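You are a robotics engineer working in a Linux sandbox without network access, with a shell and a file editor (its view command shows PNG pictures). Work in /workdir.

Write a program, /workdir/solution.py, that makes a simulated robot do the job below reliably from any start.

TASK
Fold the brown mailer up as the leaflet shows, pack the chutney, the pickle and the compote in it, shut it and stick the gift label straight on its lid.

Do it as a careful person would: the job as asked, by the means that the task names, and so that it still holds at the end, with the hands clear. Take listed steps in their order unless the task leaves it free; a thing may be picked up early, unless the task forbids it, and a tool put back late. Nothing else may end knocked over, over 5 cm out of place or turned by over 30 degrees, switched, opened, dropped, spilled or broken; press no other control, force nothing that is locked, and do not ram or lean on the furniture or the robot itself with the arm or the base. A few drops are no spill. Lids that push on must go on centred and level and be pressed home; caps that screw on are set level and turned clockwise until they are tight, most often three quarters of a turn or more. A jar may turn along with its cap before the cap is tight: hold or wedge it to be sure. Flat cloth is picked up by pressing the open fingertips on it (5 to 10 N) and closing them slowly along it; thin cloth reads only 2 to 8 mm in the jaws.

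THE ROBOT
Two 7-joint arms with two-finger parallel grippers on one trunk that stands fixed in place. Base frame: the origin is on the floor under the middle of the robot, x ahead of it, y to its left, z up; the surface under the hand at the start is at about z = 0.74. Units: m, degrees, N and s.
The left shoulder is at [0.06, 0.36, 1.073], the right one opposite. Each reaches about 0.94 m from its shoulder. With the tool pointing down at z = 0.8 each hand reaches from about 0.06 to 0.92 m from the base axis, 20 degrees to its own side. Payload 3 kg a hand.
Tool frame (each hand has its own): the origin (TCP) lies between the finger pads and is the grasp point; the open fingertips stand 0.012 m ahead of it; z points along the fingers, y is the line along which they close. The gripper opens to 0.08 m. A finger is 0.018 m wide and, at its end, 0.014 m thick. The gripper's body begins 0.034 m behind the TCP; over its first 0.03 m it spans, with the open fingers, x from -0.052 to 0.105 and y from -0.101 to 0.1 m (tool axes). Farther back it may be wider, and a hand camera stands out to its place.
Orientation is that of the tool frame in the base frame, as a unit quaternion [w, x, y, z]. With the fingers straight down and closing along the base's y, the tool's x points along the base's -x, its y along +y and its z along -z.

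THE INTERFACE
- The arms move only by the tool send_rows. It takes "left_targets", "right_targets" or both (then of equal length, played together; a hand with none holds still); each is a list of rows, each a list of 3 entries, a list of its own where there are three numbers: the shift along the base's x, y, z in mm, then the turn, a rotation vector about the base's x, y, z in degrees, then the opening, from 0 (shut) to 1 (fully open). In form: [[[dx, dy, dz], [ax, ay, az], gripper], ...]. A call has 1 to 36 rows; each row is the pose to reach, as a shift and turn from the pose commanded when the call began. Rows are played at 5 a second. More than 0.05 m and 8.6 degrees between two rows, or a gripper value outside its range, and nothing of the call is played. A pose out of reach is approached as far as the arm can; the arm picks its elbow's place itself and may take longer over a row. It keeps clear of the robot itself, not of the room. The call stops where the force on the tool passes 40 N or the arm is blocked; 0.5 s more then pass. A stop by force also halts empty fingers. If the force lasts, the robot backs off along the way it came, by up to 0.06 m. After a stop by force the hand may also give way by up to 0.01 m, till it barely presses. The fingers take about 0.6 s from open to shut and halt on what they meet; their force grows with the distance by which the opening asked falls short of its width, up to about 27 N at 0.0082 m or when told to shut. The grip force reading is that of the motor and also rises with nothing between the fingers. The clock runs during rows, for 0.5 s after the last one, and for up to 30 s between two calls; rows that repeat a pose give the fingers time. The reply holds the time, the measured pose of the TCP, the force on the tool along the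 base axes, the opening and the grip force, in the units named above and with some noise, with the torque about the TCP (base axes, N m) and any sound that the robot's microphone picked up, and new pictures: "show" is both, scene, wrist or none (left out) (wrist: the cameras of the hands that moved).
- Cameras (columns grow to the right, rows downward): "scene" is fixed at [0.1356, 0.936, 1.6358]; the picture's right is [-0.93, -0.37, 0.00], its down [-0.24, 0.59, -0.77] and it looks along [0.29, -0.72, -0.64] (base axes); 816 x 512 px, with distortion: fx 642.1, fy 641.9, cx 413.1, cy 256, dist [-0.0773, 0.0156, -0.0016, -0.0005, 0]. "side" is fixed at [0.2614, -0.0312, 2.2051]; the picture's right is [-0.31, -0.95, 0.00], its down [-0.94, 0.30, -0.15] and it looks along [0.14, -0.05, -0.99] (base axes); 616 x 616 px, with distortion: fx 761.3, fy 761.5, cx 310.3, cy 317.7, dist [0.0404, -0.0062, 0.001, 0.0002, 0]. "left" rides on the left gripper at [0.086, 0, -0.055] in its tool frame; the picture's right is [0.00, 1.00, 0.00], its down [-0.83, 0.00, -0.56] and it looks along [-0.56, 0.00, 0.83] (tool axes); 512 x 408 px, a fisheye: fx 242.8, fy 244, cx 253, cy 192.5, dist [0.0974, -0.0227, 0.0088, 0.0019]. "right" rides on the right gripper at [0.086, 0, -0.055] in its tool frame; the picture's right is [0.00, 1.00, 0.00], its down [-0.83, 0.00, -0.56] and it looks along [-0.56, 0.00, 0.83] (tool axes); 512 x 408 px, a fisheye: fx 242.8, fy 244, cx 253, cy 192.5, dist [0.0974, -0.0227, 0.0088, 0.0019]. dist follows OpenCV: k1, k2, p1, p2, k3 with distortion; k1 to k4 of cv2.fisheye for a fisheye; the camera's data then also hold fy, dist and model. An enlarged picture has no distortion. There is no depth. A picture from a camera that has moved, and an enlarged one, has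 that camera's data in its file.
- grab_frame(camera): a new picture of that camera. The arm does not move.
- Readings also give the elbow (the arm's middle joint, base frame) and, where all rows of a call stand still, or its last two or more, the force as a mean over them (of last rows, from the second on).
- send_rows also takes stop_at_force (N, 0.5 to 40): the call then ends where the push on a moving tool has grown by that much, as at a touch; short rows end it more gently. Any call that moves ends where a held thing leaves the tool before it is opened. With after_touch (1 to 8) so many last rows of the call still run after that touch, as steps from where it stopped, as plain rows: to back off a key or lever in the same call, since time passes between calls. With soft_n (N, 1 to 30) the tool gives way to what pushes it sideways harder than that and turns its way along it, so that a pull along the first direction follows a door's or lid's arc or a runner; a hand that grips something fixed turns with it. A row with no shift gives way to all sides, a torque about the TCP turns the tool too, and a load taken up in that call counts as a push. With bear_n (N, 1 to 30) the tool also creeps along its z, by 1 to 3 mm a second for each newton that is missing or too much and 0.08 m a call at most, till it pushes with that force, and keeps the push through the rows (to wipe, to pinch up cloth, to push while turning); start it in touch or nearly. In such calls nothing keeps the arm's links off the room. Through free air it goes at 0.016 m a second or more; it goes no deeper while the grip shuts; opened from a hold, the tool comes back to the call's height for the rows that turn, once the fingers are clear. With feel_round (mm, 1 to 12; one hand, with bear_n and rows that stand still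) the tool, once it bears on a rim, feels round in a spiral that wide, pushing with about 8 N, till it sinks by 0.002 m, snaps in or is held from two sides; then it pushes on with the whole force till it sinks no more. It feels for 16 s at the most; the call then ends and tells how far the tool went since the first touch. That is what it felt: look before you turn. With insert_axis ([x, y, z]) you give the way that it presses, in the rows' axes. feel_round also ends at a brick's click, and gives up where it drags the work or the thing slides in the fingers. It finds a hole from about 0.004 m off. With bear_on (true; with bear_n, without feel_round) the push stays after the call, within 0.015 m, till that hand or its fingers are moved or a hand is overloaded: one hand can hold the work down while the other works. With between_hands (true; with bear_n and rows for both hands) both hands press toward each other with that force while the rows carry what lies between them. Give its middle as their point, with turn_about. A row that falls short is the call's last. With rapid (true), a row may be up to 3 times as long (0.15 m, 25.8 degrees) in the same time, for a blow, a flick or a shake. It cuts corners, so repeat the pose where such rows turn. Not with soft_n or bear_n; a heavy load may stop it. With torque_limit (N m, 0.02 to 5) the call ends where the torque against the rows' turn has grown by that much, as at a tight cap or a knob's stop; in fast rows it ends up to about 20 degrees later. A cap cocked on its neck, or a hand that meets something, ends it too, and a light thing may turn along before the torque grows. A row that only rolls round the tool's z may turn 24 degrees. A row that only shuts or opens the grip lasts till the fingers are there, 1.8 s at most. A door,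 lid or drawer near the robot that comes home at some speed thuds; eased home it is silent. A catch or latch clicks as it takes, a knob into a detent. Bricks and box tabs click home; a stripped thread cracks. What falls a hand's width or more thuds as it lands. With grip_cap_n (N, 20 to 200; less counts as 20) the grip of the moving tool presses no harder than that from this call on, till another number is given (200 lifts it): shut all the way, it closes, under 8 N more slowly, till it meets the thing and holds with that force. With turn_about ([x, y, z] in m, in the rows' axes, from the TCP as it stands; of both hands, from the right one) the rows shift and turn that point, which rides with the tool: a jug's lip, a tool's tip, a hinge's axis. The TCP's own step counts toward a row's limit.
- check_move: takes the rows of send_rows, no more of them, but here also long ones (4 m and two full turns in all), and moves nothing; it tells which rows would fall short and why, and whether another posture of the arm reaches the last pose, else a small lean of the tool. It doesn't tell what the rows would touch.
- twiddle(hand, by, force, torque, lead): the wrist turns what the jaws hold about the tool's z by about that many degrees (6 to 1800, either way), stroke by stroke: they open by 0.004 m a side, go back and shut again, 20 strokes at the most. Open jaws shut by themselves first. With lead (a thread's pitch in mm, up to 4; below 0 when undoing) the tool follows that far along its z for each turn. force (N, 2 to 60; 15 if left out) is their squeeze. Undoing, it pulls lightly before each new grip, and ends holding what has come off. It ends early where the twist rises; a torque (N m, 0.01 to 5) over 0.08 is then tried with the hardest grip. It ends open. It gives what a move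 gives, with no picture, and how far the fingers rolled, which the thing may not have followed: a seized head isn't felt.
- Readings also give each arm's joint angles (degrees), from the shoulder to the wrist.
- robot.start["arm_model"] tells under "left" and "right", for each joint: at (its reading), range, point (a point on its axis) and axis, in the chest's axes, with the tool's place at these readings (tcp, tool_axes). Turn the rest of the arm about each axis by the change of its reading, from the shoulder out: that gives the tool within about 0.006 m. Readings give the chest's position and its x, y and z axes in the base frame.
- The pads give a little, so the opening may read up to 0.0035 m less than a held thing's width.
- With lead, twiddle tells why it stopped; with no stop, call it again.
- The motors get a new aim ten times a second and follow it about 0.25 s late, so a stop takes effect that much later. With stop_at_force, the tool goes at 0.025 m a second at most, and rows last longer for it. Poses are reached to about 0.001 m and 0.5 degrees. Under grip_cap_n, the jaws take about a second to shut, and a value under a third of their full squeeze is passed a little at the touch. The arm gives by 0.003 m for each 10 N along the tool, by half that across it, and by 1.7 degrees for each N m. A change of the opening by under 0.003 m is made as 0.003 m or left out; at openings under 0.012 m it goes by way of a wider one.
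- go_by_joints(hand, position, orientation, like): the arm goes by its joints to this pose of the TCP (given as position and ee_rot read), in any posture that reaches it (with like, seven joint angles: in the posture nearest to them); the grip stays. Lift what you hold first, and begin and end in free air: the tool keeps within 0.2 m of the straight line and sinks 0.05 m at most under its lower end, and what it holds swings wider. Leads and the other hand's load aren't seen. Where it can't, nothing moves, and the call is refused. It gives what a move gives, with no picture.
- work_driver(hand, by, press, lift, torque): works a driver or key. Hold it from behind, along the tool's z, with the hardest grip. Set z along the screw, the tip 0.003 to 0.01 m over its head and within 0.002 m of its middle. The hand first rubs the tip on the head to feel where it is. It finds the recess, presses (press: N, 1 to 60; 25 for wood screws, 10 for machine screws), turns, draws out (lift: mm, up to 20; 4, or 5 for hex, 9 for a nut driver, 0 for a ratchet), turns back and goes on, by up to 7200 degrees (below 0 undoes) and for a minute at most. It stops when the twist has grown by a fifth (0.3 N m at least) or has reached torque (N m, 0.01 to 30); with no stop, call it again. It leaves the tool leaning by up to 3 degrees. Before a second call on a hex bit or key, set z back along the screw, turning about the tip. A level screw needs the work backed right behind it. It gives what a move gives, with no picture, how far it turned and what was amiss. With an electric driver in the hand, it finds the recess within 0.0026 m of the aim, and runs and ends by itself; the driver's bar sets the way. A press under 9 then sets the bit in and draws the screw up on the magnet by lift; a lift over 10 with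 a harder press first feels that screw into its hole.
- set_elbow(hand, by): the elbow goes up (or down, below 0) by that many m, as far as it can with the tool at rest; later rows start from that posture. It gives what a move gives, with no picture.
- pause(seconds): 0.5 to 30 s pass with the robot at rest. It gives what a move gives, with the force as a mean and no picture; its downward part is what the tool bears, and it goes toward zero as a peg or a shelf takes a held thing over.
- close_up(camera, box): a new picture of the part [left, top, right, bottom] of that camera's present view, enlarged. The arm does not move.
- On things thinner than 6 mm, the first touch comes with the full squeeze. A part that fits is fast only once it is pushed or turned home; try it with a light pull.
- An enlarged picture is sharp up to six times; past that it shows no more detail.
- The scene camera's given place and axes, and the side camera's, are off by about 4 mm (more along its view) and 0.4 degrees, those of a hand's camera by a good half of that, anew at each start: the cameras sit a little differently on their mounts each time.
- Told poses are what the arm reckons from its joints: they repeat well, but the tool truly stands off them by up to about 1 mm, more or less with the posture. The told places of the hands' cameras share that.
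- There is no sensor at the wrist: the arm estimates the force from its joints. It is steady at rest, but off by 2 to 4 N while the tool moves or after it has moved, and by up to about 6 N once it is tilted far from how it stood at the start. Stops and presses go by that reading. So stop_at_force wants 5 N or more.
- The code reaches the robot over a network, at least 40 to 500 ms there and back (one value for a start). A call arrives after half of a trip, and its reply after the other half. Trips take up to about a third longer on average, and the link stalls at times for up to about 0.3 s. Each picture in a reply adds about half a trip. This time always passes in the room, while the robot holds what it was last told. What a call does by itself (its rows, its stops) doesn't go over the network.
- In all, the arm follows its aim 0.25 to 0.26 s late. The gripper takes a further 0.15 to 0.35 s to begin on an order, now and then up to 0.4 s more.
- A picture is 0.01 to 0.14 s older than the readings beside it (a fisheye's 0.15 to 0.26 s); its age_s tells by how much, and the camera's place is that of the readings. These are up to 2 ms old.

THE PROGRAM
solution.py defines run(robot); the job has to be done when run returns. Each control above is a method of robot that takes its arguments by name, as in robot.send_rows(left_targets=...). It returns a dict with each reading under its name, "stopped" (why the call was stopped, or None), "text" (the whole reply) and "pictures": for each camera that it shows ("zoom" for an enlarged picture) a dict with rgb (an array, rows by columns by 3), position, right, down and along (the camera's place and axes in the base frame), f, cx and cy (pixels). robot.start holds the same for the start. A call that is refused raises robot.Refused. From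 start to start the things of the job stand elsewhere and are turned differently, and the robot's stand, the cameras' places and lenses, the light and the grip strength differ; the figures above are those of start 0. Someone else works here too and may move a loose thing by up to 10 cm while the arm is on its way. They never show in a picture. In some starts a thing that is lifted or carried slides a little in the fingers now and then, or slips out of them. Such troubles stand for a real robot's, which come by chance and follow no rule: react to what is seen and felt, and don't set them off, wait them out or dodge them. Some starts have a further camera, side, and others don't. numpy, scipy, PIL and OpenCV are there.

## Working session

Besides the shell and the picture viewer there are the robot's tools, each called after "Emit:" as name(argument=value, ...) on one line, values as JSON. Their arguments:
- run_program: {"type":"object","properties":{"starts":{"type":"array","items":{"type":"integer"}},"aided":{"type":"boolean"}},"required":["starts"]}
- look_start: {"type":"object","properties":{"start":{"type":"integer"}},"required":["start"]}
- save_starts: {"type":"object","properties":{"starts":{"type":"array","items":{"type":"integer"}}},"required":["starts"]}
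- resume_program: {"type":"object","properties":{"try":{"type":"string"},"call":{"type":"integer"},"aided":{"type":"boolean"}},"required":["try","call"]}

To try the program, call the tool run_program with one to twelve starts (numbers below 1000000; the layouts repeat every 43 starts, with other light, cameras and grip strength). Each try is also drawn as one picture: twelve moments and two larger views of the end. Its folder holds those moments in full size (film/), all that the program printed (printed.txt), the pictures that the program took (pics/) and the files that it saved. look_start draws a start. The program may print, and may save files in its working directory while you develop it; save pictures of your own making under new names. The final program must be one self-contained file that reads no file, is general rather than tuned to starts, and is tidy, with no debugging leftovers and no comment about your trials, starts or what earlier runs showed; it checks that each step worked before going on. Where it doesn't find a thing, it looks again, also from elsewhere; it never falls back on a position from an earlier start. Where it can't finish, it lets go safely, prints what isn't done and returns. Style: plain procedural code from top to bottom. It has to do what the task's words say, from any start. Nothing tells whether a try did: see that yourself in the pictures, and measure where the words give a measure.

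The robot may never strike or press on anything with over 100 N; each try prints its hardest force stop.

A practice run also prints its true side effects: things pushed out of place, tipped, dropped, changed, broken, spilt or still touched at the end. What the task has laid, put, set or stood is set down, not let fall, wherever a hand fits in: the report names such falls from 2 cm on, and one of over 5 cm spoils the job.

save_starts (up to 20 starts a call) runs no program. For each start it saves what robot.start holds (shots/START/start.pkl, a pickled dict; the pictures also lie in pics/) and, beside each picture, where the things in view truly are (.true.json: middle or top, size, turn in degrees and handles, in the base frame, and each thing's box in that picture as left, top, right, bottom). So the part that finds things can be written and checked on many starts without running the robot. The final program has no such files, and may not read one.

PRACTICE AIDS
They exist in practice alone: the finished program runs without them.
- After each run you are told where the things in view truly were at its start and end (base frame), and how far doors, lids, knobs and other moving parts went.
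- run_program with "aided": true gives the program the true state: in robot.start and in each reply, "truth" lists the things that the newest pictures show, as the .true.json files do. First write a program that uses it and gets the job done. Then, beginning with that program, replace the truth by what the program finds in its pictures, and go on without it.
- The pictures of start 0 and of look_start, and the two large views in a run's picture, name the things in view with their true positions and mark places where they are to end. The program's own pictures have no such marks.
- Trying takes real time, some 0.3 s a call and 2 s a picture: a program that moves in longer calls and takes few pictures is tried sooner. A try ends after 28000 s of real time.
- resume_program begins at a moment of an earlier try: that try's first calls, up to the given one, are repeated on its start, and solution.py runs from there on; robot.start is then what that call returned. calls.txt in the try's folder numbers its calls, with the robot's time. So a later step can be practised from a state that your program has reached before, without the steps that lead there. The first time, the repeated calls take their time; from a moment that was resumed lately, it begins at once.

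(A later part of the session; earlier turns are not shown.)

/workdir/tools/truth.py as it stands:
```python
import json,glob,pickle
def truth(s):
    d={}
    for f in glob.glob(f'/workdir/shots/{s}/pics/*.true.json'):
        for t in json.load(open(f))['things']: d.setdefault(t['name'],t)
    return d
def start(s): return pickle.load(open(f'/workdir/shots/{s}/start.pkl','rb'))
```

View /workdir/view/m.png

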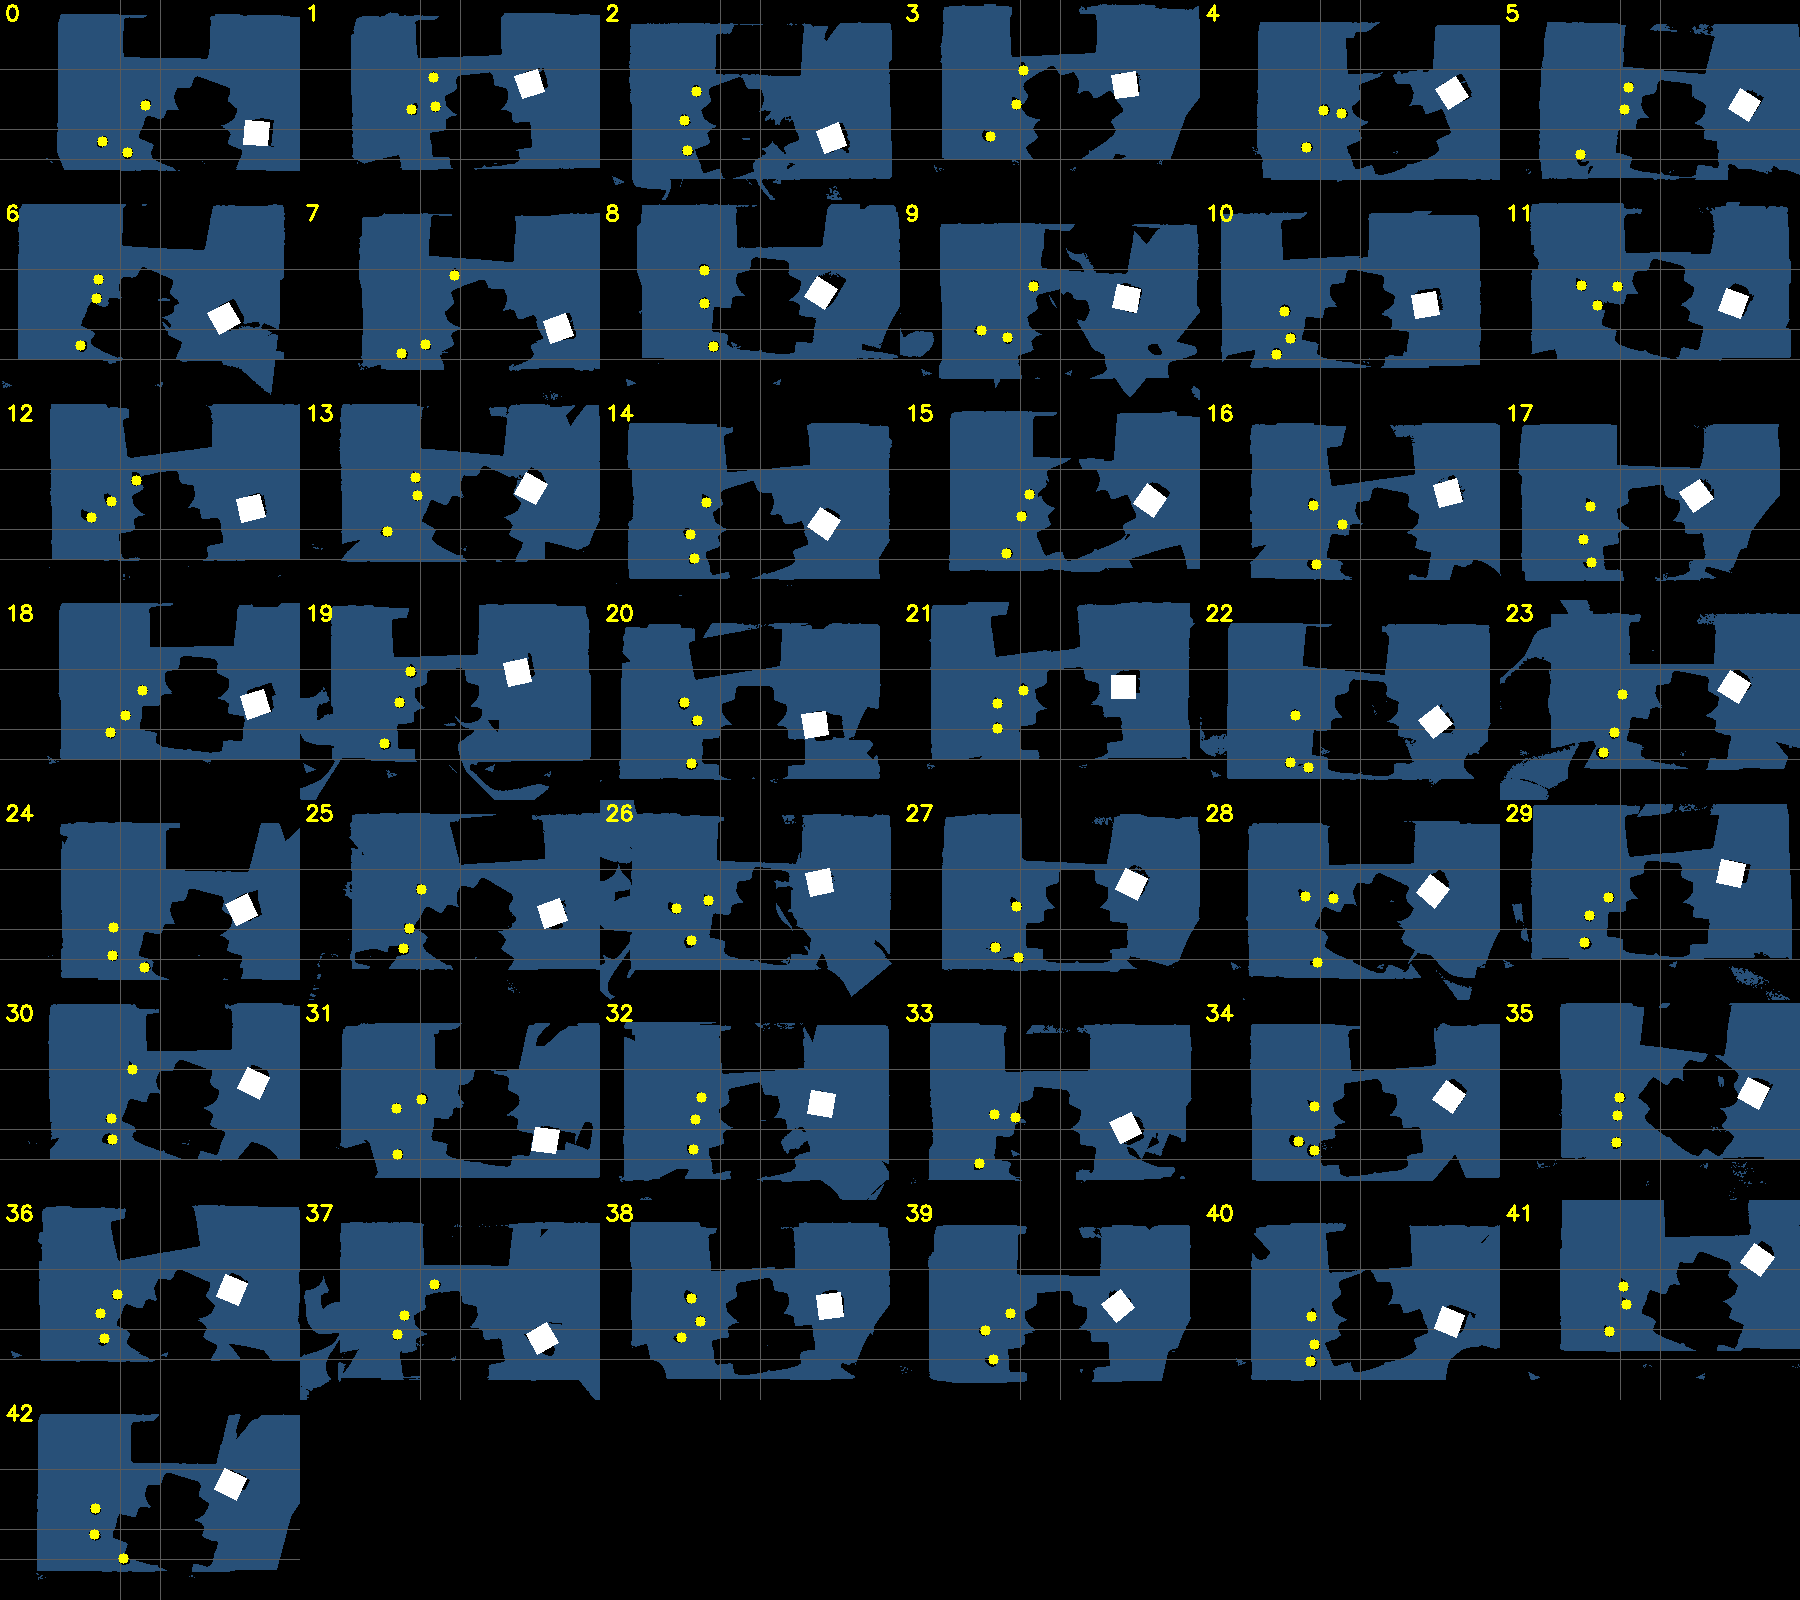

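```bash
cd /workdir
cat tools/mont.py; python3 tools/mont.py a 2 800 shots/20/pics/000_scene.png shots/20/pics/000_left.png shots/20/pics/000_right.png shots/20/pics/000_side.png; ls shots/*/pics/000_side.png | wc -l
```

```text
import sys,cv2,glob,numpy as np,os
# mont.py out cols width patterns...
out,cols,w=sys.argv[1],int(sys.argv[2]),int(sys.argv[3]); fs=[]
for p in sys.argv[4:]: fs+=sorted(glob.glob(p))
ims=[]
for f in fs:
    im=cv2.imread(f); s=w/im.shape[1]; im=cv2.resize(im,(w,int(im.shape[0]*s)),interpolation=cv2.INTER_AREA if s<1 else cv2.INTER_CUBIC)
    cv2.putText(im,os.path.basename(f)[:-4],(4,16),0,0.55,(0,255,255),1); ims.append(im)
rows=[]
for i in range(0,len(ims),cols):
    r=ims[i:i+cols]; h=max(x.shape[0] for x in r)
    r=[np.pad(x,((0,h-x.shape[0]),(0,0),(0,0))) for x in r]+[np.zeros((h,w,3),np.uint8)]*(cols-len(r)); rows.append(np.hstack(r))
cv2.imwrite('/workdir/view/'+out+'.png',np.vstack(rows))
46
```

View /workdir/view/a.png

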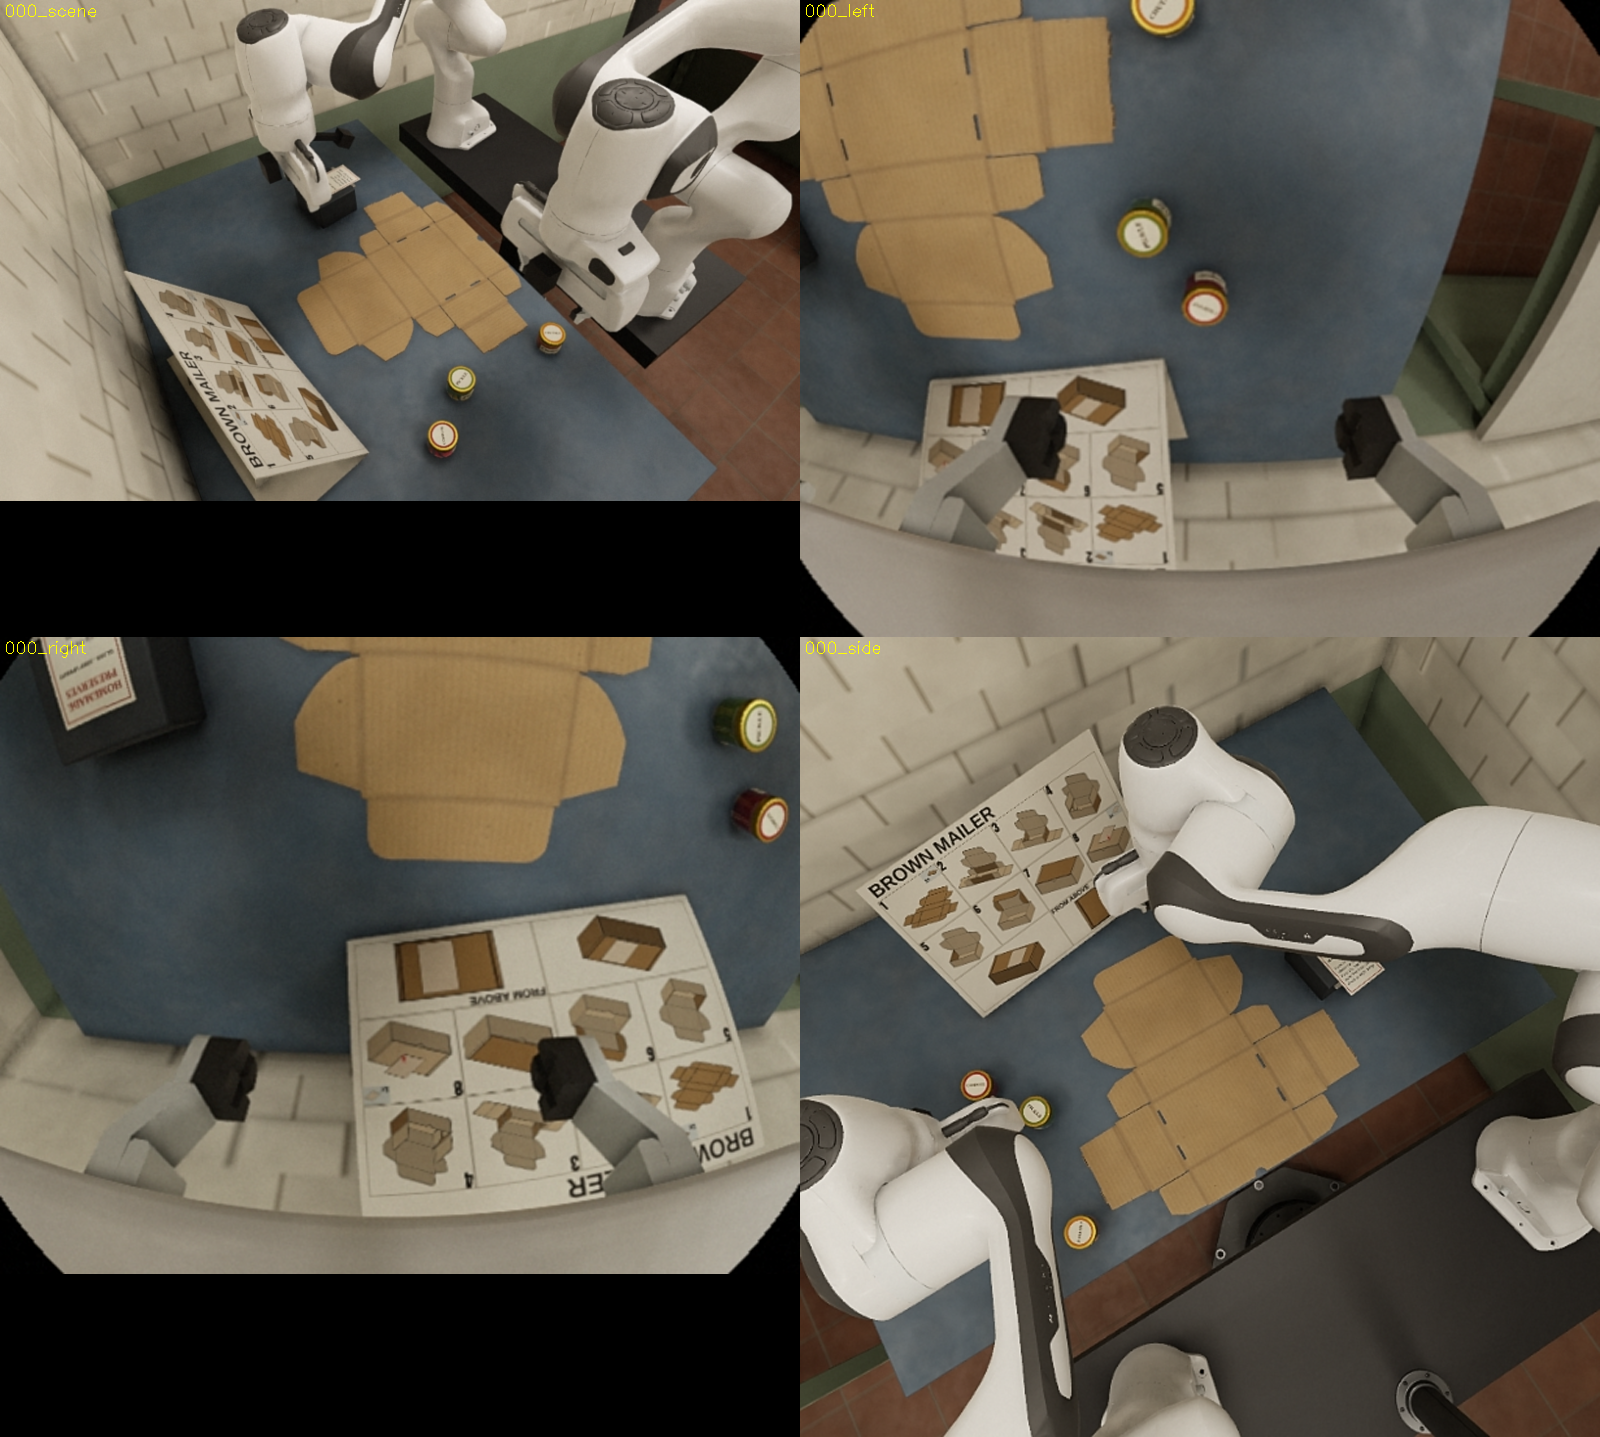

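```bash
cd /workdir; python3 - <<'E'
import sys; sys.path.insert(0,'tools')
from truth import *
import numpy as np
print(set(tuple(truth(s)['brown mailer']['foot_top_z']) for s in range(46)), set(tuple(truth(s)['gift label']['foot_top_z']) for s in range(46)), set(tuple(truth(s)['brown mailer']['size']) for s in range(46)))
st=start(12); print(st.keys()); c=st['pictures']['left']; print({k:v for k,v in c.items() if k!='rgb'}); print(st['text'][:1500])
print([ (np.round(start(s)['left_position'],2).tolist(),np.round(start(s)['right_position'],2).tolist()) for s in range(0,43,5)])
E
cat runs/029_start12/printed.txt | cut -c1-220 | head -70; cat runs/060_start12/printed.txt | cut -c1-260 | tail -42
```

```text
{(0.74, 0.743)} {(0.814, 0.816)} {(0.216, 0.133, 0.003)}
dict_keys(['stopped', 'text', 'time_s', 'left_position', 'left_ee_rot', 'left_contact_force', 'left_torque', 'left_opening', 'left_grasp_force', 'left_joint angles', 'left_elbow', 'right_position', 'right_ee_rot', 'right_contact_force', 'right_torque', 'right_opening', 'right_grasp_force', 'right_joint angles', 'right_elbow', 'chest position', 'chest axes', 'pictures', 'arm_model'])
{'position': array([0.4271, 0.2029, 1.0399]), 'right': array([0.0022, 1.    , 0.0019]), 'down': array([ 0.8283, -0.0029,  0.5602]), 'along': array([ 5.602e-01,  4.000e-04, -8.284e-01]), 'f': 242.8, 'cx': 253.0, 'cy': 192.5, 'fy': 244.0, 'dist': array([ 0.0974, -0.0227,  0.0088,  0.0019]), 'model': 'fisheye', 'age_s': 0.21}
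time_s: 0.0
left_position: [0.5121, 0.2024, 0.9858]
left_ee_rot: [-0.001, 0.001, 1.0, 0.001]
left_contact_force: [0.0, 0.0, 0.0]
left_torque: [0.0, 0.0, 0.0]
left_opening: 0.0801
left_grasp_force: 0.0
left_joint angles: [10.3, -5.1, 8.9, 138.1, 1.0, 47.1, 18.4]
left_elbow: [0.1099, 0.3382, 1.3952]
right_position: [0.47, -0.2175, 1.0243]
right_ee_rot: [0.0, 0.0, 1.0, 0.0]
right_contact_force: [0.0, 0.0, 0.0]
right_torque: [0.0, 0.0, 0.0]
right_opening: 0.0801
right_grasp_force: 0.2
right_joint angles: [11.2, -16.3, 7.8, 143.6, 2.7, 52.6, 17.0]
right_elbow: [0.0478, -0.351, 1.399]
chest position: [0.0001, -0.0001, 1.0731]
chest axes: [[1.0, -0.0002, 0.0], [0.0002, 1.0, 0.0], [0.0, 0.0, 1.0]]
[([0.54, 0.16, 1.03], [0.56, -0.29, 1.03]), ([0.48, 0.3, 1.0], [0.5, -0.15, 1.04]), ([0.56, 0.39, 1.06], [0.64, -0.11, 1.02]), ([0.51, 0.14, 1.03], [0.62, -0.24, 1.0]), ([0.47, 0.37, 1.08], [0.66, -0.04, 1.05]), ([0.56, 0.28, 0.99], [0.66, -0.23, 1.05]), ([0.64, 0.25, 1.03], [0.64, -0.22, 1.06]), ([0.53, 0.18, 1.04], [0.65, -0.25, 1.05]), ([0.54, 0.22, 1.02], [0.61, -0.31, 1.04])]
s1 left [ 2.  10.2  3.5] [0.9 -0.4 -0.1 t0] lbe=66 -> [0.9 -0.4 -0.1 t0] lbe=30
s2 left [-3.1  6.1 13.1] [0.1 -0.0 -0.0 t0] lbe=172 -> [0.1 0.0 0.0 t0] lbe=91
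s1 left [-1.5 10.1  1.9] [-0.4 -1.2 0.3 t0] lfe=69 -> [-0.4 -1.2 0.3 t0] lfe=32
s2 left [-4.5  3.7 16.6] [0.0 0.1 -0.0 t0] lfe=172 -> [0.0 0.1 0.0 t0] lfe=91
s1 left [-2.2 13.4  4.8] [-0.1 -0.9 0.1 t0] lbe=91 lfe=91 liw=63 lwt=3 -> [-0.1 -0.9 0.1 t0] lbe=91 lfe=91 liw=28
s1 right [-1.3 -6.6  0.9] [0.3 0.0 0.0 t0] lbe=91 lfe=91 liw=28 rbe=66 -> [0.3 0.1 0.1 t0] lbe=91 lfe=91 liw=28 rbe=30
s2 right [-6.7 -2.5 13.8] [0.1 -0.0 0.0 t0] lbe=91 lfe=91 liw=28 rbe=172 -> [-0.0 -0.0 -0.0 t0] lbe=91 lfe=91 liw=28 rbe=91
s1 right [  0.5 -12.3   5.3] [-0.4 0.7 -0.2 t0] lbe=91 lfe=91 liw=28 rfe=63 -> [-0.4 0.7 -0.2 t0] lbe=91 lfe=91 liw=28 rfe=29
s2 right [-3.8 -1.5 16.7] [-0.0 -0.0 -0.0 t0] lbe=91 lfe=91 liw=28 rfe=172 -> [-0.0 -0.1 -0.0 t0] lbe=91 lfe=91 liw=28 rfe=91
s1 right [ 0.5 -8.7  0. ] [0.2 0.3 0.1 t0] lbe=91 lfe=91 liw=28 rbe=91 rfe=91 riw=60 rwt=4 -> [0.2 0.3 0.1 t0] lbe=91 lfe=91 liw=28 rbe=91 rfe=91 riw=27
pinch [ 0.5 -0.7  0.7] 0.0027 [-0.0 -0.1 -0.0 t0] lbe=91 lfe=91 liw=28 rfe=90 riw=27
stroke [-2.3  0.8  8.7] [2.7 -1.0 0.6 t0] FRONT=82 lbe=91 lfe=91 liw=28 rfe=89 riw=27
rest [2.3 -0.9 0.4 t0] FRONT=39 lbe=91 lfe=91 liw=28 rfe=90 riw=27
pinch [-1.   0.1 -0.3] 0.0027 [0.2 -0.0 0.0 t0] lbe=91 llw=1 rbe=91 rfe=90 riw=27
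stroke [4.1 3.4 0. ] [-1.5 -0.3 0.7 t0] BACK=48 lbe=90 llw=1 rbe=91 rfe=90 riw=27
rest [-1.6 -0.7 0.7 t0] BACK=15 lbe=90 llw=1 rbe=91 rfe=90 riw=27
pinch [ 0.7 -2.6 -0.3] 0.003 [0.2 -0.1 0.0 t0] BACK=15 lbe=90 llw=1 rbe=91 rfe=90 riw=27
stroke [3.8 0.7 4.4] [-0.7 0.2 0.3 t0] BACK=64 lbe=90 llw=1 rbe=91 rfe=90 riw=27
rest [-1.0 -0.0 0.5 t0] BACK=23 lbe=90 llw=1 rbe=91 rfe=90 riw=27
pinch [ 1.  -2.9  3.1] 0.003 [0.3 -0.0 -0.2 t0] BACK=23 lbe=90 llw=1 rbe=91 rfe=90 riw=27
stroke [3.5 1.2 4.4] [0.0 0.2 0.0 t0] lbe=90 lfe=91 llw=1 rbe=91 rfe=90 riw=27
resume match 0.2828427124746482
[0.0 0.0 0.0 t0] B92 F91 L91 lfe=88 rbe=93 [ 1.3  0.3 18.5]
s2 left [-0.6  2.1  0.6] [0.1 -0.0 0.1 t0] B92 F91 L91 lfe=88 liw=141 low=2 lwt=11 rbe=93 -> [0.0 0.0 -0.0 t0] B92 F91 L91 lfe=88 liw=72 rbe=93
pinch [ 0.1  0.2 -0.1] 0.003 [-0.2 0.0 0.0 t0] B92 F91 L91 lfe=88 liw=83 lwt=2 rbe=93
carry [1.  4.5 0.7] [-0.2 -0.0 0.2 t0] B92 F91 L91 liw=17 llw=-4 low=87 lwt=-3 rbe=94
carry rest [-0.1 -0.0 0.2 t0] B92 F91 L91 BACK=92 liw=55 rbe=93 riw=27
claw [-0.2  0.2 -0.8] [-0.2 0.1 -0.0 t0] B92 F91 L91 liw=94 low=50 lwt=5 rbe=93
[0.2 3.5 1. ] [-0.2 0.1 -0.0 t0] B92 F91 L91 liw=93 llw=-3 low=88 lwt=3 rbe=94
[ 0.3 -1.8  2.3] [-0.0 -1.0 -0.0 t0] B91 F91 L90 liw=140 low=90 lwt=10 rbe=94
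sq [-2.1 -0.5 -1. ] [  0.4 104.3  33.8] 0.012 29.5 [-0.2 0.1 -0.1 t0] B91 F91 L90 l tab y94.83 z5.98 (90.5,43.9,128.9) [ 0.6  0.9 19.9]
palm [-3.6 -1.  14.7] [  1.3 119.7  29.8] 0.0567 0.7 [-0.2 0.1 -0.1 t0] B91 F91 L90 l tab y85.86 z8.42 (90.2,37.5,127.3) [ 1.1  1.1 19.4]
shut [-0.2 -5.8 13.8] [  1.3 116.8  28.3] 0.0309 8.8 [-0.1 0.5 -0.1 t0] B91 F91 L90 l tab y102.04 z4.13 (90.4,58.3,121.3) [ 1.2  1.2 19.6]
press [-1.6 -3.2 24.3] [  1.2 116.3  27.6] 0.0303 6.4 [-0.1 0.5 -0.1 t0] B91 F91 L90 l tab y101.97 z3.30 (90.3,66.1,113.8) [ 1.7  1.2 19.3]
  SOUND heard: click, click
  STOP stopped in row 2 (left hand): the force on the tool passed its limit at 46 N (the readings
home [-0.5 -0.6  0.6] [  2.3 115.4  25.5] 0.0285 1.8 [-0.0 1.0 -0.1 t0] B91 F91 L90 l tab y100.88 z0.65 (89.6,89.2,90.3) [0.1 1.8 6.2]
latched [0.0 1.0 -0.0 t0] B91 F91 L90 liw=90 low=90 lwt=89 rfe=87
free [1.1 2.9 0.8 t0] B91 F90 L89 liw=90 low=90 lwt=89 riw=27
posture right [ 97. -30. -89. 143. -43.  47.  30.] 0.0 q[ 97 -27 -88 143 -40  45  28] sw28
hold [-4.9  0.5 21.1] [ -1.2 112.1  71.1] [0.0 0.0 0.0 t0] B90 F90 L89 BACK=90 FRONT=90 liw=90 low=90 lwt=89 riw=27
[0.0 0.0 0.0 t0] B90 F90 L89 BACK=90 FRONT=90 liw=90 low=90 lwt=89 riw=27
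s2 right [ 0.4 -0.5  1.1] [0.0 -0.0 0.0 t0] B90 F90 liw=90 low=90 lwt=89 rfe=87 riw=141 row=2 rwt=10 -> [0.1 0.1 0.1 t0] B90 F90 liw=90 low=90 lwt=89 rfe=87 riw=72
pinch [-0.3  0.5  0.2] 0.0027 [0.0 0.0 0.0 t0] B90 F89 liw=90 low=90 lwt=89 rfe=87 riw=83 rwt=2
carry [-3.1 -0.5 -0.6] [0.6 -0.2 0.1 t0] B90 F89 L89 liw=90 low=90 lwt=89 riw=16 row=87 rwt=-3
carry rest [0.6 -0.2 0.1 t0] B90 F89 L89 liw=90 low=90 lwt=89 riw=55 row=40
claw [-0.1  0.   1.4] [0.0 0.0 0.0 t0] B90 F89 liw=90 low=90 lwt=89 riw=94 row=49 rwt=5
[ 0.  -0.8  0.5] [0.0 0.0 0.0 t0] B90 F89 liw=90 low=90 lwt=89 riw=92 row=89 rwt=5
[-1.   2.1  5.5] [0.2 1.0 0.0 t0] B89 F89 liw=90 low=90 lwt=89 riw=140 row=90 rwt=13
  STOP stopped in row 4 (left hand): the force on the tool passed its limit at 40 N (the readings
sq [-1.4 -0.9  1.3] [ -0.4 -99.1  34. ] 0.012 29.2 [-0.8 3.9 -0.2 t0] B89 F89 liw=9 tab y94.74 z6.02 (90.5,43.6,129.1) [-2.   1.9  5.4]
palm [-5.   0.2 19.2] [   0.7 -115.5   30.2] 0.0576 0.2 [-1.1 -4.9 0.1 t0] B89 F89 liw=9 tab y75.60 z12.33 (88.8,42.8,113.3) [ 0.3 -2.3 -1.3]
shut [-4.   4.1 20.4] [   1.  -113.3   29.6] 0.0279 0.6 [-1.1 -5.2 0.2 t0] B89 F89 liw=9 tab y93.02 z5.37 (90.0,53.4,118.5) [ 0.1 -2.2 -0.4]
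shut [-2.4  4.  17.7] [   1.1 -113.6   29.2] 0.024 0.6 [-1.1 -5.2 0.2 t0] B89 F89 liw=9 tab y95.64 z4.61 (90.0,57.5,116.8) [-0.3 -2.2 -0.2]
shut [-2.9  4.3 17. ] [   1.1 -113.1   28.5] 0.0201 1.0 [-0.8 -5.3 0.4 t0] B89 F89 liw=9 tab y98.06 z3.69 (90.0,64.0,112.6) [-0.1 -2.5 -0.4]
shut [-0.8  5.8 17. ] [   1.1 -113.    28.2] 0.0165 1.3 [-0.9 -5.6 0.4 t0] B89 F89 liw=9 tab y100.80 z3.17 (90.0,67.7,111.3) [ 0.2 -2.9  0.2]
  SOUND heard: click, click
press [-4.5  3.8 23.8] [   1.5 -112.8   26. ] 0.0162 0.1 [-0.9 -5.6 0.4 t0] B89 F89 liw=9 tab y101.89 z1.11 (89.6,85.4,94.9) [ 0.5 -3.  -0.5]
  STOP stopped in row 2 (right hand): the force on the tool passed its limit at 50 N (the reading
home [1.3 0.4 1.5] [   2.  -113.1   26. ] 0.0162 0.0 [0.2 -5.5 0.4 t0] B89 F89 liw=92 tab y100.76 z0.67 (89.6,89.1,90.3) [-0.2 -0.3 -1. ]
latched [0.2 -5.5 0.4 t0] B89 F89 L89 liw=92 low=90 lwt=88 riw=90 row=90 rwt=89
```

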